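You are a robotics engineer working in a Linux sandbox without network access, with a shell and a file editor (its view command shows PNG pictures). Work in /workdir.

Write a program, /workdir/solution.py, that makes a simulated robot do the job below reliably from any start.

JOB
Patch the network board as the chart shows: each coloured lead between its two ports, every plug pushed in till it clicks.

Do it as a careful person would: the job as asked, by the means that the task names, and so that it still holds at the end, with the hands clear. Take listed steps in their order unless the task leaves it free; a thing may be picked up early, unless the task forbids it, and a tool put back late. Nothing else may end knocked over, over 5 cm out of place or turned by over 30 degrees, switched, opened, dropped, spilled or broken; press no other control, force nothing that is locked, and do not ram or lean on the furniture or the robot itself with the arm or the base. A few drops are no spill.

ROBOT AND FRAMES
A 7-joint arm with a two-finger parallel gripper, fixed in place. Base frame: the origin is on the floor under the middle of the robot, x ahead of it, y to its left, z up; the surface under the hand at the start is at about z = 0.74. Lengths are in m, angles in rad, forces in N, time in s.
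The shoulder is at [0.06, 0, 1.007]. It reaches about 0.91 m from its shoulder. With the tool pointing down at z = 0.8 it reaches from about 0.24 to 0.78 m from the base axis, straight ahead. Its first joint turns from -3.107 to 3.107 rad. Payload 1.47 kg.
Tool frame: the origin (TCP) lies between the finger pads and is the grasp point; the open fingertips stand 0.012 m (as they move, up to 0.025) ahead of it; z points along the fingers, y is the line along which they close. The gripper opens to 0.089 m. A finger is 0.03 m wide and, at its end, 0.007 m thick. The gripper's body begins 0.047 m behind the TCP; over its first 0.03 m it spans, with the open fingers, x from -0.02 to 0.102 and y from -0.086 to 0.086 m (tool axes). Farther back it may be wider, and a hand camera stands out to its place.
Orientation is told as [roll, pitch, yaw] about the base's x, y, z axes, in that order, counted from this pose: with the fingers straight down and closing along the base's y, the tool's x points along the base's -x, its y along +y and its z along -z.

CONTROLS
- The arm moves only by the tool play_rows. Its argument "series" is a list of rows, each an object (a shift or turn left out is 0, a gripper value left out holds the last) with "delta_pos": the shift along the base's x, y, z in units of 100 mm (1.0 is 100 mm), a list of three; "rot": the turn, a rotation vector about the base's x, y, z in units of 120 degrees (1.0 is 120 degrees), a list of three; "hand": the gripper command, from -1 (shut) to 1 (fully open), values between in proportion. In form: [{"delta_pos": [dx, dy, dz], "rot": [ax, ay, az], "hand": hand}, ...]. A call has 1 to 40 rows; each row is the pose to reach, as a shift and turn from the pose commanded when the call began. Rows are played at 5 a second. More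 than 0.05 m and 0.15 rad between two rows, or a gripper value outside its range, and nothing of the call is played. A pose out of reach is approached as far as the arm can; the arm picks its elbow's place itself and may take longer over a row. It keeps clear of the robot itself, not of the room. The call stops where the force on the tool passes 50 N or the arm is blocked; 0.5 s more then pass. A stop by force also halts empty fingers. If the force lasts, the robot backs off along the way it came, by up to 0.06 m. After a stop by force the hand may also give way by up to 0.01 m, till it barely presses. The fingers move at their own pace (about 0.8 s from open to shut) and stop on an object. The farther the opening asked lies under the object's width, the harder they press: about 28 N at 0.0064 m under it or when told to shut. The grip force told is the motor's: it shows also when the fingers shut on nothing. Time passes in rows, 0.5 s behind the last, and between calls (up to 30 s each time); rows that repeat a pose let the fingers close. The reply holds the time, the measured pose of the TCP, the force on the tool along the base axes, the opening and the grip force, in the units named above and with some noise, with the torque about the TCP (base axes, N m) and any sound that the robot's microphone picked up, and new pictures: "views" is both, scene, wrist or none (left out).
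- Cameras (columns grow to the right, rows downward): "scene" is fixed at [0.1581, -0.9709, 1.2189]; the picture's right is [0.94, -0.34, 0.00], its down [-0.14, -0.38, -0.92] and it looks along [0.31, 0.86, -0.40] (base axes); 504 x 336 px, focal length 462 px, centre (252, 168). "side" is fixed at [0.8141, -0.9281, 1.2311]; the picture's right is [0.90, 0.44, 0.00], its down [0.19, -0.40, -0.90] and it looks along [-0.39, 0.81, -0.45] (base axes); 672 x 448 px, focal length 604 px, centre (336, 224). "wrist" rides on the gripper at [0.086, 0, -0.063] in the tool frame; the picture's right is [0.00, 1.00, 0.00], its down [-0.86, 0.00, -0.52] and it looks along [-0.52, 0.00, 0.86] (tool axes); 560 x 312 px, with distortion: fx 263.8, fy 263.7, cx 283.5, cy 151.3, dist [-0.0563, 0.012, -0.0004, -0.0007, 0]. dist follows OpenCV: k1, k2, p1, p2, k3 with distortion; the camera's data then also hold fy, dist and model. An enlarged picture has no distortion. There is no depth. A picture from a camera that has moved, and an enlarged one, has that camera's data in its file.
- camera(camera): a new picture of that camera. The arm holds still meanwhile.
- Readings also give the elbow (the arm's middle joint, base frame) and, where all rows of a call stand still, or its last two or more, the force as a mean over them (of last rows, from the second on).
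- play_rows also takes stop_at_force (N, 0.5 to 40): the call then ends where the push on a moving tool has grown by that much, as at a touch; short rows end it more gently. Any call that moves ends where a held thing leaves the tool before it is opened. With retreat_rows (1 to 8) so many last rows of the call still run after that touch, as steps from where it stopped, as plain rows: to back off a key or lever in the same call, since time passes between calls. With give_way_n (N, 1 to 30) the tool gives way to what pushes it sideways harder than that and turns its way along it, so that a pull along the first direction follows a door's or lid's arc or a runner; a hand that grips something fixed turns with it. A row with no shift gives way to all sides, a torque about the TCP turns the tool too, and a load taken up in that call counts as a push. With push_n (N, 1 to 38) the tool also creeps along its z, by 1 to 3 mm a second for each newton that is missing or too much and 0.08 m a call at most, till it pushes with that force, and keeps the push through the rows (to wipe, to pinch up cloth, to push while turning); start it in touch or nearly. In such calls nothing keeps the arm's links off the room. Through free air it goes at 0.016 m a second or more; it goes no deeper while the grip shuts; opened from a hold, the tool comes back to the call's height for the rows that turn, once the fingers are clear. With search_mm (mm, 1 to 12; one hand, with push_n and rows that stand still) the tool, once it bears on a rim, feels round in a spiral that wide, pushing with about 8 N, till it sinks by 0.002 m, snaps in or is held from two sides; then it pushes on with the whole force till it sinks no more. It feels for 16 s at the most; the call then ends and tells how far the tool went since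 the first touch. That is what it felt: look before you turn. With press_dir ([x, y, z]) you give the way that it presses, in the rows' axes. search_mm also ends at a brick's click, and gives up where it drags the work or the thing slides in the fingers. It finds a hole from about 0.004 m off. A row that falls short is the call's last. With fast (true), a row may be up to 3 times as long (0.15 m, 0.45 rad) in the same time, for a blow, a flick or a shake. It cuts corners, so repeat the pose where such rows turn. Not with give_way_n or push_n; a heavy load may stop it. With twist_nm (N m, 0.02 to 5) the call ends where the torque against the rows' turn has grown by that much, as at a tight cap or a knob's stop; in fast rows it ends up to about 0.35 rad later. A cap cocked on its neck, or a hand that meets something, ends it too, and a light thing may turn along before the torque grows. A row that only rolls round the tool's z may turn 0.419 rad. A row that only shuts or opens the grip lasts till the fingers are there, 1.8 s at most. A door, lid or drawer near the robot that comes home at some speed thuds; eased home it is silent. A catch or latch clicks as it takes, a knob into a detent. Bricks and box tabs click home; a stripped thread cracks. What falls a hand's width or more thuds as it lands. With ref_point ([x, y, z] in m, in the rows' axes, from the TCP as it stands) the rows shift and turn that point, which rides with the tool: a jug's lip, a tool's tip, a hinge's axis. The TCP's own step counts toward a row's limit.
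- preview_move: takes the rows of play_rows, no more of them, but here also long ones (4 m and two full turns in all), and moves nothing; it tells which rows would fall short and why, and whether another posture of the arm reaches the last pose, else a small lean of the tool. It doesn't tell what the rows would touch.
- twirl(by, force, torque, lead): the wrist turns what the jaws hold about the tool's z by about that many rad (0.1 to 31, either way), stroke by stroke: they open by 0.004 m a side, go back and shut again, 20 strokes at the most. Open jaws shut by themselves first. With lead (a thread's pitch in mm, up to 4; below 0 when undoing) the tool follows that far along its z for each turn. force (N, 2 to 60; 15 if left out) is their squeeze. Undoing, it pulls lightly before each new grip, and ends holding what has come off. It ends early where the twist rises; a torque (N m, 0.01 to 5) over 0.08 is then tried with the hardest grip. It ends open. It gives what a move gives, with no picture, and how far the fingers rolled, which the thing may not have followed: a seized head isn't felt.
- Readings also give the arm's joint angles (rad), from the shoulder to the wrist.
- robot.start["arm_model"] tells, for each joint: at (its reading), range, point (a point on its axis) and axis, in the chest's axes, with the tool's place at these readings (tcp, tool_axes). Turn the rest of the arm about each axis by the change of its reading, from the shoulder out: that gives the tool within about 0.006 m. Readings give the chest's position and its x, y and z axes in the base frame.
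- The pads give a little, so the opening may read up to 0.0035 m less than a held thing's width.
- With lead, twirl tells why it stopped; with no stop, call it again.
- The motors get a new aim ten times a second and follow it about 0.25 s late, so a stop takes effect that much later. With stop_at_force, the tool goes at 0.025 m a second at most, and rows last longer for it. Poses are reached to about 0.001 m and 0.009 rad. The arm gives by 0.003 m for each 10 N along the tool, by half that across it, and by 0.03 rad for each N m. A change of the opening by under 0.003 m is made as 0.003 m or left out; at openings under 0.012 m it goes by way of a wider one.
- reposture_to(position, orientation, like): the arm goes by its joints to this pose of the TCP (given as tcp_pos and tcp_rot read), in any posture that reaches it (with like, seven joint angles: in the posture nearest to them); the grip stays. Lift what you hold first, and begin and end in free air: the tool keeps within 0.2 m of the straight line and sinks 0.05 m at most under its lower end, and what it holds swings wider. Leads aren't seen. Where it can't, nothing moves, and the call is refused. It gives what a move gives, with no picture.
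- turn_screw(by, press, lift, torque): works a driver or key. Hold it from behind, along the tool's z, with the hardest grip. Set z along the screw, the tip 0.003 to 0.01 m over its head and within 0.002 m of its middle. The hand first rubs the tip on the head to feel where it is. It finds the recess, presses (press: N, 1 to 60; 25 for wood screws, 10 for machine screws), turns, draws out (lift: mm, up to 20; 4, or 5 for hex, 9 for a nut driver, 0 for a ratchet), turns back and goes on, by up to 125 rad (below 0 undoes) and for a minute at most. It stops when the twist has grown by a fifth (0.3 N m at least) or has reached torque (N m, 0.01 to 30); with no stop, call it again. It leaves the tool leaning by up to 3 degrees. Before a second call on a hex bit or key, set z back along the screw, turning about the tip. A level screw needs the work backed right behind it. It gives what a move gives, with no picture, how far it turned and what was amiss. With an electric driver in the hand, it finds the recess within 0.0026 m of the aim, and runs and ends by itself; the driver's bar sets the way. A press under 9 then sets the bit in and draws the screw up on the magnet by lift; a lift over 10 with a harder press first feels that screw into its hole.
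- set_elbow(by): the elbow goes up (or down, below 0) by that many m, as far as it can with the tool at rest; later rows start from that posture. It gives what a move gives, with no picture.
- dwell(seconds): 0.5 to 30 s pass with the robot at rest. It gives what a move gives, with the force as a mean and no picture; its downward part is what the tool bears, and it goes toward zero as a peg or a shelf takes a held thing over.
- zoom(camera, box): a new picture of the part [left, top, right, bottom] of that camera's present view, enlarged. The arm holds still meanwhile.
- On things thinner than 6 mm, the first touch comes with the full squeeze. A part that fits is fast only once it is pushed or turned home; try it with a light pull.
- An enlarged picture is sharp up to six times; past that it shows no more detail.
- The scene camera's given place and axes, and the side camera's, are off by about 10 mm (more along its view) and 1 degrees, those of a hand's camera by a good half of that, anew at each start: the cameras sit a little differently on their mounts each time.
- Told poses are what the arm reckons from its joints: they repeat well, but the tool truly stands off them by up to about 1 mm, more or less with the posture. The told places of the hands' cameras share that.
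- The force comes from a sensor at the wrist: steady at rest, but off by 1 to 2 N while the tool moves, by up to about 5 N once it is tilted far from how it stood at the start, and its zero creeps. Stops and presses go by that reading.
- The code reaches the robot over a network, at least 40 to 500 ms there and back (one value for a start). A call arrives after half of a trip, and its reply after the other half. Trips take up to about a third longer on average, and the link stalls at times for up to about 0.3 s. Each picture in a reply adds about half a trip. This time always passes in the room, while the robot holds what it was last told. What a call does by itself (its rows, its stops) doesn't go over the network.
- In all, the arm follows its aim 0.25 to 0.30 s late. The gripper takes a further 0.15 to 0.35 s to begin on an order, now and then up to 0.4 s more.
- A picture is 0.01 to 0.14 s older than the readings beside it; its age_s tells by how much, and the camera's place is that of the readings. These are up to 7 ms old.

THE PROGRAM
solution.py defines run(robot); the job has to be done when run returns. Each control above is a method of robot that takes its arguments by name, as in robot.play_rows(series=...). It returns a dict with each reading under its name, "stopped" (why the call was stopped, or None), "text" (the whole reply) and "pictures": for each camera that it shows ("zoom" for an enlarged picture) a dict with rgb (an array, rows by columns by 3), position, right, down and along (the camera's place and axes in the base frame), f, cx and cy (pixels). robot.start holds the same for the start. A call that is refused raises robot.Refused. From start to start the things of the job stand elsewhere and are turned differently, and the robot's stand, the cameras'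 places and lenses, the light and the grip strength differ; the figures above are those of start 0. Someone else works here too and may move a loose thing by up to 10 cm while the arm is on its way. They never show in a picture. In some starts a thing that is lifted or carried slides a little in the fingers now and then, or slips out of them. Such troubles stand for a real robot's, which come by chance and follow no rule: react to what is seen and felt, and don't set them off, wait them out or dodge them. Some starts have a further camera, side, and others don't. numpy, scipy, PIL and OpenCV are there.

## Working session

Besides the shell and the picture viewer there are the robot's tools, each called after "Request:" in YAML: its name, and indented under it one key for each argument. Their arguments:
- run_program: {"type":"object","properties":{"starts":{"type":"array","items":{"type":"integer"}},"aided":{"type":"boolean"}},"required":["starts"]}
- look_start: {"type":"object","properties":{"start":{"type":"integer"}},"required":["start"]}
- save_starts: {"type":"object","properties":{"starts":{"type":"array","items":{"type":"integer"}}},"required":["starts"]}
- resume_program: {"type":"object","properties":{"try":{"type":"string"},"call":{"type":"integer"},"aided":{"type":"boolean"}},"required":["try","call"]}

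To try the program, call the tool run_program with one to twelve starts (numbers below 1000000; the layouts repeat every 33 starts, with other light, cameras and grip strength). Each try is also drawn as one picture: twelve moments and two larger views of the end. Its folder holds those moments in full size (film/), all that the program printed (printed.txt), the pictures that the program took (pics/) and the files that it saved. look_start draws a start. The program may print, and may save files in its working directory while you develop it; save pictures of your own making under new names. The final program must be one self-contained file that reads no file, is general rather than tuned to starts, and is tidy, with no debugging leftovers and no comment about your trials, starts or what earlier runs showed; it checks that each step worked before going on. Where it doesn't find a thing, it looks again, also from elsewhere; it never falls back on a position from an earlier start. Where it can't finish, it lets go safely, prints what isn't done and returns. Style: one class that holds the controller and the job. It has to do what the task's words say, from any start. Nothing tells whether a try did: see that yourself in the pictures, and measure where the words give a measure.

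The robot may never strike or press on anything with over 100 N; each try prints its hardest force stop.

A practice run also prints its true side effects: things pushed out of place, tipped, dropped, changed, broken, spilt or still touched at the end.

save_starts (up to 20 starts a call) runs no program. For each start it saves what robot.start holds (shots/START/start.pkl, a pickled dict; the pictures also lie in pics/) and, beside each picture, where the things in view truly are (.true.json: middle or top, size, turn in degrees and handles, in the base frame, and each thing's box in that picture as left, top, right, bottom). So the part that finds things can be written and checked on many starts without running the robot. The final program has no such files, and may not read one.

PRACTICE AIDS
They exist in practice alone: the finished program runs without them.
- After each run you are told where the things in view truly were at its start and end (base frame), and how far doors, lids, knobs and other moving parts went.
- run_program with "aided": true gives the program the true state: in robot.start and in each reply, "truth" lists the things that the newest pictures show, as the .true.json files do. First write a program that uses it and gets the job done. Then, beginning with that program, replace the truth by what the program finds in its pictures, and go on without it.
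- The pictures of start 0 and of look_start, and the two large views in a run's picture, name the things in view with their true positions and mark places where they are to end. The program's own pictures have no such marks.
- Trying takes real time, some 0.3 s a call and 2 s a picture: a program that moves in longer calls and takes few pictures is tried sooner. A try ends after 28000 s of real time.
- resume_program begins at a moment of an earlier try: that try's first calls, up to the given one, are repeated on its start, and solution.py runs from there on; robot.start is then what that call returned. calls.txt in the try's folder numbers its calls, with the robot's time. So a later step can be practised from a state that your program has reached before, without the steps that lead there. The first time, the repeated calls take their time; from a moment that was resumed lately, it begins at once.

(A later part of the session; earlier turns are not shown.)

View /workdir/tmp/a.png

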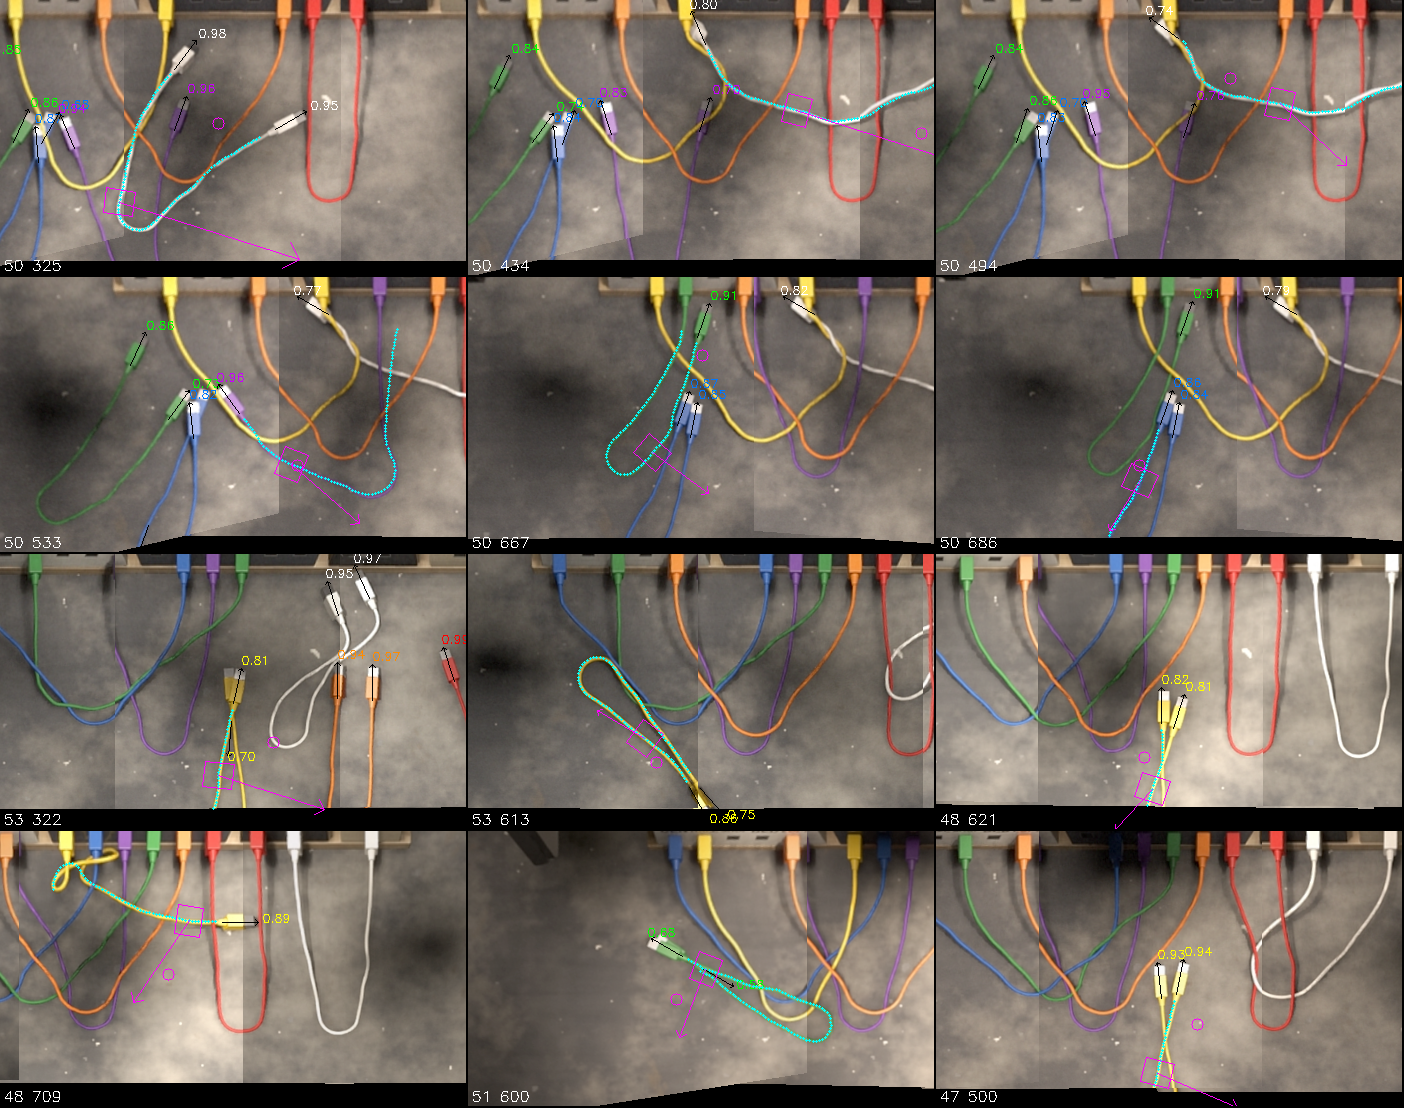

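Request:
run_program:
  starts: [54,55,56,57,58,59,60,61,62,63,64,65]

```text
start 54: the program ran to its end; ended at 1670 s after 813 calls; force stops 0; side effects: none; picture: runs/017_start54/film.png
truly, at the start (base frame, m): blue patch lead middle [0.18, 0.379, 0.743]; blue network plug middle [0.292, 0.436, 0.746], turned -73.0 degrees; blue network plug middle [0.304, 0.396, 0.746], turned -73.0 degrees; yellow patch lead middle [0.402, 0.257, 0.744]; yellow network plug middle [0.486, 0.348, 0.747], turned -53.0 degrees; yellow network plug middle [0.504, 0.33, 0.746], turned -47.0 degrees; green patch lead middle [0.268, 0.42, 0.747]; green network plug middle [0.331, 0.528, 0.746], turned -41.0 degrees; green network plug middle [0.362, 0.5, 0.746], turned -41.0 degrees; orange patch lead middle [0.524, 0.083, 0.743]; orange network plug middle [0.57, 0.201, 0.746], turned -31.0 degrees; orange network plug middle [0.606, 0.179, 0.746], turned -31.0 degrees; purple patch lead middle [0.388, 0.303, 0.743]; purple network plug middle [0.413, 0.427, 0.746], turned -21.0 degrees; purple network plug middle [0.451, 0.412, 0.746], turned -22.0 degrees; red patch lead middle [0.578, -0.014, 0.743]
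truly, at the end (base frame, m): blue patch lead middle [0.314, 0.42, 0.758]; blue network plug middle [0.299, 0.582, 0.775], turned -44.0 degrees; blue network plug middle [0.478, 0.404, 0.775], turned -45.0 degrees; yellow patch lead middle [0.307, 0.412, 0.758]; yellow network plug middle [0.322, 0.56, 0.775], turned -45.0 degrees; yellow network plug middle [0.455, 0.427, 0.775], turned -45.0 degrees; green patch lead middle [0.359, 0.372, 0.76]; green network plug middle [0.345, 0.537, 0.775], turned -44.0 degrees; green network plug middle [0.522, 0.359, 0.775], turned -46.0 degrees; orange patch lead middle [0.391, 0.336, 0.757]; orange network plug middle [0.39, 0.492, 0.775], turned -44.0 degrees; orange network plug middle [0.545, 0.336, 0.775], turned -46.0 degrees; purple patch lead middle [0.373, 0.34, 0.754]; purple network plug middle [0.413, 0.469, 0.775], turned -45.0 degrees; purple network plug middle [0.5, 0.382, 0.775], turned -45.0 degrees; red patch lead middle [0.533, 0.185, 0.758]
[]
seated 14 failures oggby aside pow pushes [9] gap 0.4

start 55: the program ran to its end; ended at 2681 s after 1404 calls; force stops 0; side effects: none; picture: runs/017_start55/film.png
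truly, at the start (base frame, m): blue patch lead middle [0.433, -0.062, 0.743]; blue network plug middle [0.53, 0.018, 0.746], turned -59.0 degrees; blue network plug middle [0.551, -0.018, 0.746], turned -60.0 degrees; yellow patch lead middle [0.41, -0.183, 0.744]; yellow network plug middle [0.533, -0.188, 0.746], turned -101.0 degrees; yellow network plug middle [0.528, -0.23, 0.746], turned -101.0 degrees; green patch lead middle [0.284, 0.029, 0.742]; green network plug middle [0.409, 0.039, 0.746], turned -95.0 degrees; green network plug middle [0.406, -0.002, 0.746], turned -95.0 degrees; orange patch lead middle [0.323, -0.415, 0.743]; orange network plug middle [0.426, -0.344, 0.747], turned -65.0 degrees; orange network plug middle [0.445, -0.382, 0.746], turned -65.0 degrees; purple patch lead middle [0.355, -0.122, 0.745]; purple network plug middle [0.483, -0.109, 0.747], turned -91.0 degrees; purple network plug middle [0.474, -0.147, 0.747], turned -88.0 degrees; red patch lead middle [0.423, -0.558, 0.743]
truly, at the end (base frame, m): blue patch lead middle [0.473, -0.014, 0.759]; blue network plug middle [0.573, 0.1, 0.775], turned -92.0 degrees; blue network plug middle [0.573, -0.152, 0.775], turned -92.0 degrees; yellow patch lead middle [0.466, -0.005, 0.763]; yellow network plug middle [0.573, 0.068, 0.775], turned -92.0 degrees; yellow network plug middle [0.573, -0.12, 0.775], turned -92.0 degrees; green patch lead middle [0.472, -0.091, 0.756]; green network plug middle [0.573, 0.035, 0.775], turned -90.0 degrees; green network plug middle [0.573, -0.216, 0.775], turned -91.0 degrees; orange patch lead middle [0.463, -0.14, 0.757]; orange network plug middle [0.573, -0.029, 0.775], turned -89.0 degrees; orange network plug middle [0.573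, -0.248, 0.775], turned -91.0 degrees; purple patch lead middle [0.498, -0.149, 0.766]; purple network plug middle [0.573, -0.061, 0.775], turned -89.0 degrees; purple network plug middle [0.573, -0.184, 0.775], turned -90.0 degrees; red patch lead middle [0.457, -0.344, 0.758]
[]
seated 14 failures bbpppppppgppppppppppppgpgggggppppppppppp aside ybbbbrwpggggpp pushes [] gap -0.1

start 56: the program ran to its end; ended at 2048 s after 970 calls; force stops 0; side effects: none; picture: runs/017_start56/film.png
truly, at the start (base frame, m): blue patch lead middle [0.491, 0.021, 0.745]; blue network plug middle [0.586, 0.1, 0.747], turned -65.0 degrees; blue network plug middle [0.615, 0.059, 0.746], turned -63.0 degrees; yellow patch lead middle [0.461, -0.075, 0.743]; yellow network plug middle [0.586, -0.06, 0.746], turned -93.0 degrees; yellow network plug middle [0.584, -0.102, 0.746], turned -93.0 degrees; green patch lead middle [0.535, 0.231, 0.743]; green network plug middle [0.653, 0.274, 0.746], turned -80.0 degrees; green network plug middle [0.66, 0.233, 0.746], turned -80.0 degrees; orange patch lead middle [0.374, -0.151, 0.742]; orange network plug middle [0.499, -0.142, 0.746], turned -95.0 degrees; orange network plug middle [0.495, -0.183, 0.746], turned -95.0 degrees; purple patch lead middle [0.491, 0.039, 0.743]; purple network plug middle [0.614, 0.022, 0.747], turned -109.0 degrees; purple network plug middle [0.602, -0.024, 0.746], turned -106.0 degrees; red patch lead middle [0.508, -0.344, 0.743]
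truly, at the end (base frame, m): blue patch lead middle [0.568, 0.068, 0.757]; blue network plug middle [0.673, 0.199, 0.775], turned -88.0 degrees; blue network plug middle [0.673, -0.052, 0.775], turned -91.0 degrees; yellow patch lead middle [0.558, 0.065, 0.757]; yellow network plug middle [0.672, 0.167, 0.775], turned -87.0 degrees; yellow network plug middle [0.673, -0.02, 0.775], turned -92.0 degrees; green patch lead middle [0.569, 0.008, 0.758]; green network plug middle [0.673, 0.135, 0.775], turned -89.0 degrees; green network plug middle [0.672, -0.115, 0.775], turned -93.0 degrees; orange patch lead middle [0.563, -0.032, 0.761]; orange network plug middle [0.673, 0.072, 0.775], turned -90.0 degrees; orange network plug middle [0.673, -0.148, 0.775], turned -91.0 degrees; purple patch lead middle [0.607, 0.026, 0.761]; purple network plug middle [0.673, 0.04, 0.775], turned 90.0 degrees; purple network plug middle [0.673, -0.084, 0.775], turned 89.0 degrees; red patch lead middle [0.563, -0.233, 0.754]
[]
seated 14 failures bbpppppppppppppp aside ywwbb pushes [] gap 1.2

start 57: the program ran to its end; ended at 1450 s after 645 calls; force stops 0; side effects: none; picture: runs/017_start57/film.png
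truly, at the start (base frame, m): blue patch lead middle [0.337, 0.312, 0.743]; blue network plug middle [0.437, 0.388, 0.746], turned -63.0 degrees; blue network plug middle [0.456, 0.351, 0.746], turned -63.0 degrees; yellow patch lead middle [0.47, 0.122, 0.743]; yellow network plug middle [0.533, 0.231, 0.746], turned -40.0 degrees; yellow network plug middle [0.565, 0.205, 0.746], turned -40.0 degrees; green patch lead middle [0.255, 0.413, 0.743]; green network plug middle [0.351, 0.494, 0.746], turned -59.0 degrees; green network plug middle [0.372, 0.458, 0.746], turned -59.0 degrees; orange patch lead middle [0.569, 0.057, 0.743]; orange network plug middle [0.688, 0.097, 0.746], turned -82.0 degrees; orange network plug middle [0.694, 0.056, 0.746], turned -81.0 degrees; purple patch lead middle [0.358, 0.205, 0.743]; purple network plug middle [0.453, 0.287, 0.746], turned -59.0 degrees; purple network plug middle [0.475, 0.251, 0.746], turned -59.0 degrees; red patch lead middle [0.729, -0.119, 0.743]
truly, at the end (base frame, m): blue patch lead middle [0.42, 0.314, 0.759]; blue network plug middle [0.406, 0.476, 0.775], turned -45.0 degrees; blue network plug middle [0.584, 0.298, 0.775], turned -45.0 degrees; yellow patch lead middle [0.415, 0.306, 0.755]; yellow network plug middle [0.428, 0.454, 0.775], turned -45.0 degrees; yellow network plug middle [0.561, 0.321, 0.775], turned -46.0 degrees; green patch lead middle [0.466, 0.267, 0.759]; green network plug middle [0.451, 0.431, 0.775], turned -44.0 degrees; green network plug middle [0.629, 0.253, 0.775], turned -46.0 degrees; orange patch lead middle [0.495, 0.231, 0.76]; orange network plug middle [0.496, 0.386, 0.775], turned -45.0 degrees; orange network plug middle [0.651, 0.23, 0.775],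 turned -46.0 degrees; purple patch lead middle [0.475, 0.239, 0.754]; purple network plug middle [0.519, 0.363, 0.775], turned -45.0 degrees; purple network plug middle [0.606, 0.276, 0.775], turned -46.0 degrees; red patch lead middle [0.614, 0.095, 0.757]
[]
seated 14 failures  aside wbr pushes [] gap 0.6

start 58: the program ran to its end; ended at 1710 s after 774 calls; force stops 0; side effects: none; picture: runs/017_start58/film.png
truly, at the start (base frame, m): blue patch lead middle [0.263, -0.068, 0.743]; blue network plug middle [0.382, -0.015, 0.746], turned -71.0 degrees; blue network plug middle [0.384, -0.06, 0.746], turned -75.0 degrees; yellow patch lead middle [0.3, -0.157, 0.743]; yellow network plug middle [0.425, -0.171, 0.746], turned -107.0 degrees; yellow network plug middle [0.413, -0.212, 0.746], turned -106.0 degrees; green patch lead middle [0.366, 0.011, 0.743]; green network plug middle [0.471, 0.074, 0.746], turned -62.0 degrees; green network plug middle [0.491, 0.036, 0.746], turned -62.0 degrees; orange patch lead middle [0.275, -0.369, 0.743]; orange network plug middle [0.401, -0.366, 0.747], turned -98.0 degrees; orange network plug middle [0.395, -0.408, 0.746], turned -98.0 degrees; purple patch lead middle [0.356, -0.046, 0.748]; purple network plug middle [0.475, -0.013, 0.746], turned -84.0 degrees; purple network plug middle [0.479, -0.055, 0.746], turned -84.0 degrees; red patch lead middle [0.311, -0.494, 0.743]
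truly, at the end (base frame, m): blue patch lead middle [0.418, -0.026, 0.76]; blue network plug middle [0.523, 0.099, 0.775], turned -89.0 degrees; blue network plug middle [0.523, -0.152, 0.775], turned -91.0 degrees; yellow patch lead middle [0.422, -0.026, 0.762]; yellow network plug middle [0.523, -0.12, 0.775], turned -90.0 degrees; yellow network plug middle [0.523, 0.067, 0.775], turned -89.0 degrees; green patch lead middle [0.429, -0.063, 0.759]; green network plug middle [0.523, 0.035, 0.775], turned -89.0 degrees; green network plug middle [0.523, -0.216, 0.775], turned -92.0 degrees; orange patch lead middle [0.467, -0.195, 0.778]; orange network plug middle [0.523, -0.028, 0.775], turned -90.0 degrees; orange network plug middle [0.523, -0.248, 0.775], turned -90.0 degrees; purple patch lead middle [0.405, -0.108, 0.756]; purple network plug middle [0.523, -0.06, 0.775], turned -90.0 degrees; purple network plug middle [0.523, -0.184, 0.775], turned -91.0 degrees; red patch lead middle [0.403, -0.315, 0.753]
[]
seated 14 failures bbbb aside rrwwpg pushes [] gap 0.4

start 59: the program ran to its end; ended at 1334 s after 743 calls; force stops 0; side effects: none; picture: runs/017_start59/film.png
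truly, at the start (base frame, m): blue patch lead middle [0.349, 0.428, 0.743]; blue network plug middle [0.469, 0.476, 0.746], turned -73.0 degrees; blue network plug middle [0.463, 0.456, 0.746], turned -64.0 degrees; yellow patch lead middle [0.369, 0.305, 0.743]; yellow network plug middle [0.488, 0.263, 0.746], turned -119.0 degrees; yellow network plug middle [0.467, 0.226, 0.746], turned -119.0 degrees; green patch lead middle [0.337, 0.563, 0.743]; green network plug middle [0.463, 0.56, 0.746], turned -101.0 degrees; green network plug middle [0.455, 0.519, 0.746], turned -101.0 degrees; orange patch lead middle [0.369, 0.037, 0.743]; orange network plug middle [0.484, 0.088, 0.746], turned -76.0 degrees; orange network plug middle [0.494, 0.047, 0.746], turned -76.0 degrees; purple patch lead middle [0.358, 0.374, 0.745]; purple network plug middle [0.485, 0.38, 0.746], turned -95.0 degrees; purple network plug middle [0.479, 0.357, 0.746], turned -89.0 degrees; red patch lead middle [0.369, -0.094, 0.743]
truly, at the end (base frame, m): blue patch lead middle [0.473, 0.429, 0.758]; blue network plug middle [0.573, 0.549, 0.775], turned -88.0 degrees; blue network plug middle [0.573, 0.298, 0.775], turned -90.0 degrees; yellow patch lead middle [0.472, 0.421, 0.763]; yellow network plug middle [0.573, 0.329, 0.775], turned -89.0 degrees; yellow network plug middle [0.574, 0.518, 0.775], turned -89.0 degrees; green patch lead middle [0.469, 0.359, 0.758]; green network plug middle [0.574, 0.485, 0.775], turned -89.0 degrees; green network plug middle [0.573, 0.234, 0.775], turned -91.0 degrees; orange patch lead middle [0.526, 0.328, 0.773]; orange network plug middle [0.574, 0.422, 0.775], turned -90.0 degrees; orange network plug middle [0.573, 0.202, 0.775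], turned -91.0 degrees; purple patch lead middle [0.455, 0.331, 0.754]; purple network plug middle [0.574, 0.39, 0.775], turned -90.0 degrees; purple network plug middle [0.574, 0.266, 0.775], turned -91.0 degrees; red patch lead middle [0.452, 0.137, 0.756]
[]
seated 14 failures pby aside pow pushes [6] gap 0.3

start 60: the program ran to its end; ended at 1216 s after 627 calls; force stops 0; side effects: none; picture: runs/017_start60/film.png
truly, at the start (base frame, m): blue patch lead middle [0.174, 0.403, 0.743]; blue network plug middle [0.235, 0.512, 0.746], turned -39.0 degrees; blue network plug middle [0.268, 0.486, 0.746], turned -39.0 degrees; yellow patch lead middle [0.263, 0.38, 0.743]; yellow network plug middle [0.367, 0.452, 0.746], turned -65.0 degrees; yellow network plug middle [0.384, 0.413, 0.746], turned -65.0 degrees; green patch lead middle [0.193, 0.566, 0.744]; green network plug middle [0.198, 0.693, 0.747], turned -9.0 degrees; green network plug middle [0.237, 0.682, 0.746], turned -12.0 degrees; orange patch lead middle [0.447, 0.247, 0.743]; orange network plug middle [0.524, 0.347, 0.746], turned -47.0 degrees; orange network plug middle [0.552, 0.316, 0.746], turned -47.0 degrees; purple patch lead middle [0.201, 0.546, 0.747]; purple network plug middle [0.323, 0.607, 0.747], turned -70.0 degrees; purple network plug middle [0.318, 0.541, 0.748], turned -73.0 degrees; red patch lead middle [0.503, 0.181, 0.743]
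truly, at the end (base frame, m): blue patch lead middle [0.243, 0.562, 0.756]; blue network plug middle [0.229, 0.723, 0.775], turned -44.0 degrees; blue network plug middle [0.407, 0.545, 0.775], turned -44.0 degrees; yellow patch lead middle [0.244, 0.562, 0.759]; yellow network plug middle [0.383, 0.568, 0.775], turned -45.0 degrees; yellow network plug middle [0.251, 0.701, 0.775], turned -44.0 degrees; green patch lead middle [0.288, 0.517, 0.759]; green network plug middle [0.274, 0.678, 0.775], turned -44.0 degrees; green network plug middle [0.452, 0.501, 0.775], turned -46.0 degrees; orange patch lead middle [0.318, 0.478, 0.76]; orange network plug middle [0.319, 0.633, 0.775], turned -44.0 degrees; orange network plug middle [0.474, 0.478, 0.774], turned -45.0 degrees; purple patch lead middle [0.323, 0.481, 0.756]; purple network plug middle [0.342, 0.611, 0.775], turned -44.0 degrees; purple network plug middle [0.429, 0.523, 0.775], turned -44.0 degrees; red patch lead middle [0.435, 0.345, 0.756]
[]
seated 14 failures  aside ggw pushes [] gap 0.8

start 61: the program ran to its end; ended at 2043 s after 919 calls; force stops 0; side effects: none; picture: runs/017_start61/film.png
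truly, at the start (base frame, m): blue patch lead middle [0.376, 0.064, 0.743]; blue network plug middle [0.494, 0.021, 0.746], turned -120.0 degrees; blue network plug middle [0.473, -0.015, 0.746], turned -120.0 degrees; yellow patch lead middle [0.417, -0.236, 0.744]; yellow network plug middle [0.527, -0.17, 0.746], turned -65.0 degrees; yellow network plug middle [0.536, -0.208, 0.746], turned -69.0 degrees; green patch lead middle [0.387, 0.152, 0.743]; green network plug middle [0.512, 0.15, 0.746], turned -101.0 degrees; green network plug middle [0.504, 0.108, 0.746], turned -101.0 degrees; orange patch lead middle [0.418, -0.367, 0.743]; orange network plug middle [0.542, -0.347, 0.746], turned -90.0 degrees; orange network plug middle [0.542, -0.389, 0.746], turned -90.0 degrees; purple patch lead middle [0.42, -0.063, 0.743]; purple network plug middle [0.546, -0.068, 0.746], turned -102.0 degrees; purple network plug middle [0.537, -0.109, 0.746], turned -102.0 degrees; red patch lead middle [0.332, -0.485, 0.743]
truly, at the end (base frame, m): blue patch lead middle [0.483, -0.027, 0.77]; blue network plug middle [0.573, -0.152, 0.775], turned -91.0 degrees; blue network plug middle [0.573, 0.1, 0.775], turned -90.0 degrees; yellow patch lead middle [0.459, -0.029, 0.757]; yellow network plug middle [0.573, 0.067, 0.775], turned -89.0 degrees; yellow network plug middle [0.573, -0.12, 0.775], turned -91.0 degrees; green patch lead middle [0.468, -0.089, 0.758]; green network plug middle [0.573, 0.035, 0.775], turned -89.0 degrees; green network plug middle [0.573, -0.216, 0.775], turned -91.0 degrees; orange patch lead middle [0.462, -0.132, 0.756]; orange network plug middle [0.573, -0.029, 0.775], turned -89.0 degrees; orange network plug middle [0.573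, -0.248, 0.775], turned -92.0 degrees; purple patch lead middle [0.453, -0.12, 0.758]; purple network plug middle [0.573, -0.06, 0.775], turned -90.0 degrees; purple network plug middle [0.573, -0.184, 0.775], turned -90.0 degrees; red patch lead middle [0.452, -0.318, 0.757]
[]
seated 14 failures yyyyyyyywwpwppb aside yyg pushes [] gap 0.6

start 62: the program ran to its end; ended at 2206 s after 1059 calls; force stops 0; side effects: none; picture: runs/017_start62/film.png
truly, at the start (base frame, m): blue patch lead middle [0.194, 0.341, 0.743]; blue network plug middle [0.283, 0.429, 0.746], turned -55.0 degrees; blue network plug middle [0.307, 0.395, 0.746], turned -55.0 degrees; yellow patch lead middle [0.372, 0.312, 0.743]; yellow network plug middle [0.477, 0.381, 0.746], turned -66.0 degrees; yellow network plug middle [0.494, 0.343, 0.746], turned -66.0 degrees; green patch lead middle [0.118, 0.485, 0.743]; green network plug middle [0.216, 0.563, 0.746], turned -61.0 degrees; green network plug middle [0.237, 0.527, 0.746], turned -61.0 degrees; orange patch lead middle [0.491, 0.077, 0.744]; orange network plug middle [0.567, 0.177, 0.746], turned -46.0 degrees; orange network plug middle [0.595, 0.148, 0.747], turned -50.0 degrees; purple patch lead middle [0.319, 0.351, 0.744]; purple network plug middle [0.34, 0.473, 0.746], turned -49.0 degrees; purple network plug middle [0.368, 0.441, 0.746], turned -49.0 degrees; red patch lead middle [0.577, 0.099, 0.743]
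truly, at the end (base frame, m): blue patch lead middle [0.315, 0.419, 0.757]; blue network plug middle [0.299, 0.582, 0.775], turned -45.0 degrees; blue network plug middle [0.477, 0.404, 0.775], turned -46.0 degrees; yellow patch lead middle [0.334, 0.396, 0.756]; yellow network plug middle [0.322, 0.559, 0.775], turned -43.0 degrees; yellow network plug middle [0.455, 0.426, 0.775], turned -43.0 degrees; green patch lead middle [0.359, 0.373, 0.763]; green network plug middle [0.345, 0.537, 0.775], turned -43.0 degrees; green network plug middle [0.523, 0.359, 0.775], turned -46.0 degrees; orange patch lead middle [0.388, 0.337, 0.759]; orange network plug middle [0.39, 0.492, 0.775], turned -44.0 degrees; orange network plug middle [0.544, 0.336, 0.775], turned -47.0 degrees; purple patch lead middle [0.382, 0.352, 0.755]; purple network plug middle [0.412, 0.469, 0.775], turned -45.0 degrees; purple network plug middle [0.499, 0.382, 0.775], turned -47.0 degrees; red patch lead middle [0.506, 0.204, 0.757]
[]
seated 14 failures bbbbbbbggbbbbbbbb aside ww pushes [] gap 0.2

start 63: the program ran to its end; ended at 2772 s after 1182 calls; force stops 0; side effects: none; picture: runs/017_start63/film.png
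truly, at the start (base frame, m): blue patch lead middle [0.287, -0.093, 0.743]; blue network plug middle [0.412, -0.106, 0.746], turned -106.0 degrees; blue network plug middle [0.401, -0.144, 0.746], turned -104.0 degrees; yellow patch lead middle [0.325, -0.225, 0.743]; yellow network plug middle [0.441, -0.281, 0.746], turned -123.0 degrees; yellow network plug middle [0.413, -0.307, 0.746], turned -120.0 degrees; green patch lead middle [0.369, 0.065, 0.743]; green network plug middle [0.49, 0.032, 0.746], turned -115.0 degrees; green network plug middle [0.472, -0.006, 0.746], turned -115.0 degrees; orange patch lead middle [0.358, -0.43, 0.743]; orange network plug middle [0.479, -0.46, 0.746], turned -113.0 degrees; orange network plug middle [0.463, -0.499, 0.746], turned -115.0 degrees; purple patch lead middle [0.383, -0.187, 0.743]; purple network plug middle [0.508, -0.164, 0.746], turned -87.0 degrees; purple network plug middle [0.505, -0.204, 0.746], turned -90.0 degrees; red patch lead middle [0.33, -0.612, 0.743]
truly, at the end (base frame, m): blue patch lead middle [0.431, -0.118, 0.759]; blue network plug middle [0.523, -0.001, 0.775], turned -89.0 degrees; blue network plug middle [0.523, -0.253, 0.775], turned -89.0 degrees; yellow patch lead middle [0.432, -0.145, 0.767]; yellow network plug middle [0.522, -0.22, 0.775], turned -91.0 degrees; yellow network plug middle [0.523, -0.033, 0.775], turned -88.0 degrees; green patch lead middle [0.476, -0.17, 0.769]; green network plug middle [0.523, -0.065, 0.775], turned -89.0 degrees; green network plug middle [0.522, -0.315, 0.775], turned -93.0 degrees; orange patch lead middle [0.413, -0.24, 0.758]; orange network plug middle [0.523, -0.129, 0.775], turned -89.0 degrees; orange network plug middle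 [0.523, -0.348, 0.775], turned -91.0 degrees; purple patch lead middle [0.416, -0.186, 0.756]; purple network plug middle [0.523, -0.16, 0.775], turned -91.0 degrees; purple network plug middle [0.523, -0.284, 0.775], turned -92.0 degrees; red patch lead middle [0.402, -0.414, 0.757]
[]
seated 14 failures byyyyyyyyyyyyyyyyyyyyyyyyyyyyyyyy aside pwgr pushes [] gap 0.4

start 64: the program ran to its end; ended at 1671 s after 832 calls; force stops 0; side effects: none; picture: runs/017_start64/film.png
truly, at the start (base frame, m): blue patch lead middle [0.1, 0.582, 0.743]; blue network plug middle [0.203, 0.653, 0.746], turned -65.0 degrees; blue network plug middle [0.221, 0.615, 0.746], turned -65.0 degrees; yellow patch lead middle [0.241, 0.398, 0.743]; yellow network plug middle [0.317, 0.498, 0.746], turned -47.0 degrees; yellow network plug middle [0.346, 0.467, 0.746], turned -47.0 degrees; green patch lead middle [0.079, 0.426, 0.743]; green network plug middle [0.131, 0.542, 0.746], turned -35.0 degrees; green network plug middle [0.166, 0.516, 0.747], turned -34.0 degrees; orange patch lead middle [0.305, 0.246, 0.743]; orange network plug middle [0.395, 0.333, 0.746], turned -56.0 degrees; orange network plug middle [0.419, 0.298, 0.746], turned -56.0 degrees; purple patch lead middle [0.154, 0.466, 0.743]; purple network plug middle [0.251, 0.547, 0.746], turned -60.0 degrees; purple network plug middle [0.272, 0.511, 0.746], turned -60.0 degrees; red patch lead middle [0.401, 0.209, 0.743]
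truly, at the end (base frame, m): blue patch lead middle [0.174, 0.557, 0.759]; blue network plug middle [0.158, 0.723, 0.775], turned -43.0 degrees; blue network plug middle [0.335, 0.546, 0.775], turned -47.0 degrees; yellow patch lead middle [0.17, 0.549, 0.755]; yellow network plug middle [0.181, 0.701, 0.775], turned -43.0 degrees; yellow network plug middle [0.313, 0.568, 0.775], turned -46.0 degrees; green patch lead middle [0.22, 0.515, 0.758]; green network plug middle [0.203, 0.679, 0.775], turned -45.0 degrees; green network plug middle [0.381, 0.501, 0.775], turned -45.0 degrees; orange patch lead middle [0.248, 0.477, 0.76]; orange network plug middle [0.248, 0.633, 0.775], turned -44.0 degrees; orange network plug middle [0.404, 0.478, 0.775], turned -46.0 degrees; purple patch lead middle [0.232, 0.481, 0.754]; purple network plug middle [0.271, 0.611, 0.775], turned -45.0 degrees; purple network plug middle [0.359, 0.523, 0.775], turned -45.0 degrees; red patch lead middle [0.385, 0.33, 0.758]
[]
seated 14 failures gggggggg aside ybbw pushes [] gap -0.0

start 65: the program ran to its end; ended at 5356 s after 2229 calls; force stops 0; side effects: none; picture: runs/017_start65/film.png
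truly, at the start (base frame, m): blue patch lead middle [0.336, 0.356, 0.743]; blue network plug middle [0.399, 0.465, 0.746], turned -40.0 degrees; blue network plug middle [0.431, 0.438, 0.746], turned -40.0 degrees; yellow patch lead middle [0.429, 0.21, 0.744]; yellow network plug middle [0.482, 0.32, 0.746], turned -40.0 degrees; yellow network plug middle [0.519, 0.303, 0.747], turned -37.0 degrees; green patch lead middle [0.25, 0.402, 0.743]; green network plug middle [0.272, 0.526, 0.746], turned -20.0 degrees; green network plug middle [0.312, 0.512, 0.746], turned -20.0 degrees; orange patch lead middle [0.527, 0.105, 0.743]; orange network plug middle [0.615, 0.195, 0.746], turned -54.0 degrees; orange network plug middle [0.639, 0.16, 0.746], turned -54.0 degrees; purple patch lead middle [0.453, 0.289, 0.743]; purple network plug middle [0.526, 0.398, 0.746], turned -45.0 degrees; purple network plug middle [0.549, 0.36, 0.746], turned -35.0 degrees; red patch lead middle [0.628, 0.033, 0.743]
truly, at the end (base frame, m): blue patch lead middle [0.393, 0.415, 0.766]; blue network plug middle [0.37, 0.581, 0.775], turned -43.0 degrees; blue network plug middle [0.548, 0.404, 0.775], turned -47.0 degrees; yellow patch lead middle [0.404, 0.398, 0.758]; yellow network plug middle [0.393, 0.559, 0.775], turned -44.0 degrees; yellow network plug middle [0.526, 0.427, 0.775], turned -46.0 degrees; green patch lead middle [0.431, 0.373, 0.757]; green network plug middle [0.416, 0.537, 0.775], turned -44.0 degrees; green network plug middle [0.593, 0.359, 0.775], turned -47.0 degrees; orange patch lead middle [0.485, 0.351, 0.77]; orange network plug middle [0.616, 0.336, 0.774], turned -44.0 degrees; orange network plug middle [0.461, 0.491, 0.775], turned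 -43.0 degrees; purple patch lead middle [0.434, 0.351, 0.753]; purple network plug middle [0.483, 0.469, 0.775], turned -45.0 degrees; purple network plug middle [0.57, 0.381, 0.775], turned -48.0 degrees; red patch lead middle [0.568, 0.271, 0.754]
[]
seated 14 failures yyyoooooooooooooooooooooooorooooooooooooooooooooooooooooooooooooooooooooooo aside ywpyy pushes [] gap 0.7
```

```bash
cd /workdir && ls && wc -l src/* && cat tr.sh && sh tr.sh 017_start65 | head -150
```

```text
ba0.py
build.py
core.py
dev_tail.py
ed.py
explore_base.py
geo.py
kin.py
m_collect.py
m_job.py
m_x.py
pics
runs
shots
solution.py
src
src_v1
src_v2
start0
t1.py
t10.py
t11.py
t12.py
t13.py
t14.py
t15.py
t16.py
t2.py
t20.py
t21.py
t22.py
t23.py
t24.py
t25.py
t26.py
t27.py
t3.py
t4.py
t5.py
t6.py
t7.py
t8.py
t9.py
tmp
tools.py
tr.sh
tw.sh
  118 src/00_head.py
  201 src/10_arm.py
   17 src/11_init.txt
   44 src/20_cam.py
  151 src/30_board.py
  232 src/40_plugs.py
   66 src/50_chart.py
  285 src/55_plan.py
  323 src/60_work.py
   81 src/70_job.py
 1518 total
grep '#' runs/$1/trace.txt | grep -E "haul|==|FAILED|aside|opening|touch|search|short |lay |snag|caught|# plug|REFUSED|SHORT" | sed -E "s/ it sank.*//; s/ cost [-0-9.]+//; s/ loose [0-9]+//; s/(plug [0-9.]+) .*/\1/; s/SHORT.*/SHORT/; s/REFUSED.*/REF/" | cut -c1-100 | sed 's/ # / /' | awk '/==/{printf "\n"} {printf "%s|", $0}' | sed -E 's/\[[0-9]+ [0-9]+\] (haul|opening|touch|FAILED|aside|search|short|lay|snag|caught|plug|REF|SHORT)/\1/g; s/\[([0-9]+) [0-9]+\] ==/\1/; s/ +/ /g; s/opening 0.0139|opening 0.0141|opening 0.014\b/ok/; s/\. / /g; s/\.\]/]/g; s/\[ /[/g' | cut -c1-200

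42 yellow [-119 -265] 6 -> 1 ypbgwor|aside purple [-31 -240] 0.48|plug 0.97|short 0.3|ok|lay [-146 -228] 7|
60 white [-77 -391] -24 -> 14 wbyporg|aside red [-93 -577] 0.55|plug 0.85|short -0.7|ok|lay [-128 -618] -11|
78 white [-77 -391] -24 -> 14 wbyporg|plug 0.97|short 0.3|ok|touch 0.8|search 7.2 stopped in row 2:|snagged [-3 -0.4 1.1] [-19 -573 72]|
116 white [-64 -351] 6 -> 13 wypborg|plug 0.93|short 0.3|ok|touch 7.3|
149 blue [-72 -146] 0 -> 7 byporg|plug 0.99|short 0.1|ok|touch -0.9|search 6.7 stopped in row 2:|
183 blue [-76 -106] 24 -> 0 byporg|plug 0.98|short -0.4|ok|touch -2.5|search 9.4 stopped in row 2:|
216 purple [-91 -274] 12 -> 8 pyorg|aside yellow [-125 -267] 0.34|plug 0.98|short 2.7|ok|lay [-146 -330] 20|
240 purple [-103 -279] 24 -> 8 pyorg|plug 0.85|short 0.8|ok|touch 2.4|
273 purple [-88 -181] 36 -> 5 pyorg|plug 0.97|short -0.8|ok|touch 0.1|search 5.9 stopped in row 2:|
307 green [-105 -9] 24 -> 9 gyor|plug 0.98|short -0.3|ok|touch 1.2|search 7.3 stopped in row 2:|
345 green [-139 -36] 59 -> 2 gyor|plug 0.98|short 0.7|ok|touch 3.1|
377 yellow [-148 -321] 54 -> 1 yor|aside yellow [-51 -476] 0.36|plug 0.73|short 29.3|FAILED yellow|
392 yellow [-148 -321] 54 -> 1 yor|aside yellow [-51 -477] 0.41|plug 0.94|short -0.3|ok|lay [-122 -402] -11|
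412 yellow [-144 -327] 66 -> 1 yor|plug 0.97|short 0.2|ok|touch 0.1|search 6.7 stopped in row 2:|
445 yellow [-48 -430] -42 -> 6 yor|plug 0.67|short -0.4|opening 0.0147|lay [-134 -318] -42|FAILED yellow|
471 yellow [-67 -409] -42 -> 6 yor|haul -0.4 [-112 -322] -82 102|short 0.4|opening 0.0029|lay [-187 -241] -54|FAILED yellow|
491 yellow [-155 -332] -96 -> 6 yor|plug 0.91|short -0.3|ok|touch 1.7|
530 orange [-115 -442] 6 -> 4 or|plug 0.72|short -0.4|ok|lay [-116 -450] 6|FAILED orange|
555 orange [-119 -494] -6 -> 10 or|haul -0.4 [-204 -488] -3 86|short 0.1|opening 0.0029|lay [-290 -413] -25|FAILED orange|
571 orange [-169 -448] -29 -> 4 or|plug 0.77|short 2.9|ok|lay [-188 -390] 9|FAILED orange|
595 orange [-205 -466] -29 -> 10 or|haul -0.2 [-245 -443] -30 46|short 0.2|opening 0.0032|lay [-250 -372] -64|FAILED orange|
618 orange [-229 -430] -66 -> 4 or|plug 0.99|short 0.3|ok|touch 1.5|
658 orange [-169 -438] -72 -> 10 or|plug 0.92|short 6.3|opening 0.0|FAILED orange|
683 orange [-133 -435] -96 -> 10 or|plug 0.67|short 0.3|opening 0.0128|lay [-170 -378] -36|snagged [1.6 -2.3 -1.1] [-139 -400 83]|FAILED orange|
710 orange [-123 -416] -90 -> 10 or|plug 0.62|short 0.6|opening 0.0131|lay [-74 -420] -44|FAILED orange|
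736 orange [-72 -412] -78 -> 10 or|plug 0.60|short -0.2|opening 0.0131|lay [-74 -390] -38|FAILED orange|
761 orange [-65 -385] -66 -> 10 or|plug 0.62|short 0.1|opening 0.0128|lay [-74 -384] -37|FAILED orange|
786 orange [-42 -363] -48 -> 10 or|plug 0.66|short 0.1|opening 0.0128|lay [-74 -366] -34|FAILED orange|
811 orange [-71 -367] -54 -> 10 or|plug 0.59|short 0.1|opening 0.0131|lay [-74 -366] -34|FAILED orange|
836 orange [-72 -366] -54 -> 10 or|plug 0.56|short 0.1|opening 0.0128|lay [-74 -366] -34|FAILED orange|
862 orange [-71 -367] -54 -> 10 or|haul -0.6 [-111 -311] -57 70|short 0.1|opening 0.0029|lay [-177 -308] -28|FAILED orange|
885 orange [-145 -360] -72 -> 10 or|plug 0.66|short -0.1|opening 0.0128|lay [-152 -354] -32|FAILED orange|
910 orange [-130 -372] -72 -> 10 or|plug 0.62|short 0.2|opening 0.0128|lay [-134 -372] -35|FAILED orange|
935 orange [-117 -381] -72 -> 10 or|plug 0.67|short 0.6|opening 0.0128|lay [-116 -384] -37|FAILED orange|
961 orange [-101 -390] -72 -> 10 or|plug 0.68|short -0.4|opening 0.0131|lay [-104 -390] -38|FAILED orange|
986 orange [-94 -392] -72 -> 10 or|plug 0.58|short -0.6|opening 0.0128|lay [-86 -384] -37|FAILED orange|
1012 orange [-85 -382] -59 -> 10 or|plug 0.60|short 0.1|opening 0.0128|lay [-86 -378] -36|FAILED orange|
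1037 orange [-84 -378] -54 -> 10 or|plug 0.62|short 0.7|opening 0.0128|lay [-86 -378] -36|FAILED orange|
1062 orange [-83 -378] -54 -> 10 or|haul -0.8 [-123 -321] -57 70|short -0.3|opening 0.0029|lay [-186 -310] -33|FAILED orange|
1085 orange [-160 -362] -78 -> 10 or|plug 0.68|short -0.3|opening 0.0128|lay [-146 -354] -32|FAILED orange|
1109 orange [-190 -189] 132 -> 10 or|plug 0.26|FAILED orange|
1122 orange [-117 -368] -66 -> 10 or|plug 0.56|short -0.4|opening 0.0131|lay [-116 -366] -34|FAILED orange|
1147 red [-105 -537] 6 -> 11 ro|plug 0.80|short 13.4|FAILED red|
1162 red [-127 -621] -12 -> 12 ro|plug 0.99|short -0.5|ok|touch 4.7|
1195 red [-102 -550] -59 -> 11 ro|plug 0.98|short 0.2|ok|touch 5.2|
1235 orange [-87 -361] -54 -> 10 o|plug 0.70|short 6.0|FAILED orange|
1257 orange [-87 -360] -54 -> 10 o|haul 1.3 [-140 -266] -75 110|short 5.3|opening 0.0032|lay [-200 -246] -45|FAILED orange|
1278 orange [-124 -309] -48 -> 10 o|plug 0.64|short 1.2|opening 0.0136|touch 0.6|search 0.5 None|caught False|lay [-176 -306] -25|FAILED orange|
1322 orange [-160 -312] -59 -> 10 o|plug 0.65|short 1.1|opening 0.0131|lay [-176 -306] -25|FAILED orange|
1347 orange [-159 -312] -59 -> 10 o|plug 0.60|short 0.1|opening 0.0131|lay [-176 -306] -25|FAILED orange|
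1373 orange [-160 -307] -54 -> 10 o|haul 0.7 [-190 -262] -62 54|short 0.3|opening 0.0029|lay [-256 -268] -22|FAILED orange|
1393 orange [-228 -306] -66 -> 10 o|plug 0.66|short -0.4|opening 0.0128|lay [-176 -306] -25|FAILED orange|
1418 orange [-174 -308] -36 -> 10 o|plug 0.67|short 0.1|opening 0.0131|lay [-176 -306] -25|FAILED orange|
1443 orange [-171 -309] -36 -> 10 o|plug 0.67|short -0.5|opening 0.0128|lay [-176 -306] -25|FAILED orange|
1468 orange [-172 -308] -36 -> 10 o|haul 0.5 [-223 -262] -65 70|short -0.4|opening 0.0032|lay [-279 -248] -29|FAILED orange|
1488 orange [-229 -278] -66 -> 10 o|plug 0.68|short -0.1|opening 0.0128|lay [-182 -300] -24|FAILED orange|
1512 orange [-179 -300] -36 -> 10 o|plug 0.64|short 0.5|opening 0.0131|lay [-188 -300] -24|FAILED orange|
1538 orange [-186 -298] -42 -> 10 o|plug 0.61|short 0.8|opening 0.0128|lay [-194 -300] -24|FAILED orange|
1563 orange [-192 -300] -48 -> 10 o|haul -0.2 [-229 -261] -48 54|short -0.6|opening 0.0032|lay [-273 -237] -38|FAILED orange|
1583 orange [-251 -265] -78 -> 10 o|plug 0.65|short -0.5|opening 0.0128|lay [-176 -306] -25|FAILED orange|
1607 orange [-175 -304] -36 -> 10 o|plug 0.73|short 2.0|opening 0.0131|lay [-182 -306] -25|FAILED orange|
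1633 orange [-179 -304] -36 -> 10 o|plug 0.64|short 0.7|opening 0.0131|lay [-188 -306] -25|FAILED orange|
1658 orange [-187 -304] -42 -> 10 o|plug 0.60|short 0.1|opening 0.0128|lay [-194 -306] -25|FAILED orange|
1684 orange [-177 -304] -42 -> 10 o|plug 0.68|short -0.2|opening 0.0131|lay [-182 -306] -25|FAILED orange|
1709 orange [-179 -304] -36 -> 10 o|haul 1.9 [-209 -191] -114 150|short -0.4|opening 0.0032|lay [-240 -115] 107|FAILED orange|
1728 orange [-155 -278] -24 -> 10 o|plug 0.64|short 0.2|opening 0.0131|lay [-164 -312] -25|FAILED orange|
1746 orange [-163 -310] -29 -> 10 o|haul 2.0 [-225 -241] -110 102|short 0.6|opening 0.0032|lay [-273 -76] 115|FAILED orange|
1765 orange [-78 -66] 6 -> 10 o|plug 0.20|FAILED orange|
1775 orange [-228 -67] -138 -> 10 o|plug 0.62|short 0.1|opening 0.0128|lay [-158 -18] 15|FAILED orange|
1797 orange [-189 -16] 36 -> 10 o|plug 0.12|FAILED orange|
1809 orange [-169 -14] 156 -> 10 o|REF|plug 0.16|FAILED orange|
1823 orange [-144 -21] 144 -> 10 o|plug 0.37|FAILED orange|
1833 orange [-117 -37] -168 -> 10 o|SHORT|SHORT|REF|plug 0.51|FAILED orange|
1851 orange [-161 -15] 150 -> 10 o|REF|plug 0.18|FAILED orange|
1865 orange [-191 -18] 36 -> 10 o|plug 0.14|FAILED orange|
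1875 orange [-211 -34] -138 -> 10 o|plug 0.28|FAILED orange|
1889 orange [-138 -153] -12 -> 10 o|plug 0.34|FAILED orange|
1903 orange [-99 -46] -138 -> 10 o|plug 0.43|FAILED orange|
1917 orange [-41 -135] 6 -> 10 o|plug 0.18|FAILED orange|
1927 orange [-203 -146] -180 -> 10 o|plug 0.23|FAILED orange|
1944 orange [-41 -117] 12 -> 10 o|plug 0.18|FAILED orange|
1954 orange [-217 -78] -90 -> 10 o|plug 0.18|FAILED orange|
1968 orange [-144 -21] 144 -> 10 o|REF|plug 0.39|FAILED orange|
1982 orange [-171 -14] 156 -> 10 o|haul 2.9 [-127 -30] 166 46|short 9.3|FAILED orange|
1999 orange [-177 -25] 168 -> 10 o|REF|plug 0.17|FAILED orange|
2013 orange [-181 -26] 174 -> 10 o|REF|plug 0.15|FAILED orange|
2031 orange [-132 -38] -162 -> 10 o|plug 0.40|FAILED orange|
2045 orange [-211 -51] -132 -> 10 o|plug 0.29|FAILED orange|
2059 orange [-123 -162] -144 -> 10 o|plug 0.38|FAILED orange|
2073 orange [-199 -162] -180 -> 10 o|plug 0.23|FAILED orange|
2090 orange [-113 -36] -6 -> 10 o|plug 0.56|short 0.1|ok|touch -6.0|search -5.6 None|caught False|lay [-98 18] 20|FAILED orange|
2144 orange [-111 12] 24 -> 10 o|plug 0.59|short 0.2|opening 0.0179|FAILED orange|
2160 orange [-108 9] 18 -> 10 o|plug 0.61|short 0.7|opening 0.0144|touch -10.8|search -5.0 None|SHORT|
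```

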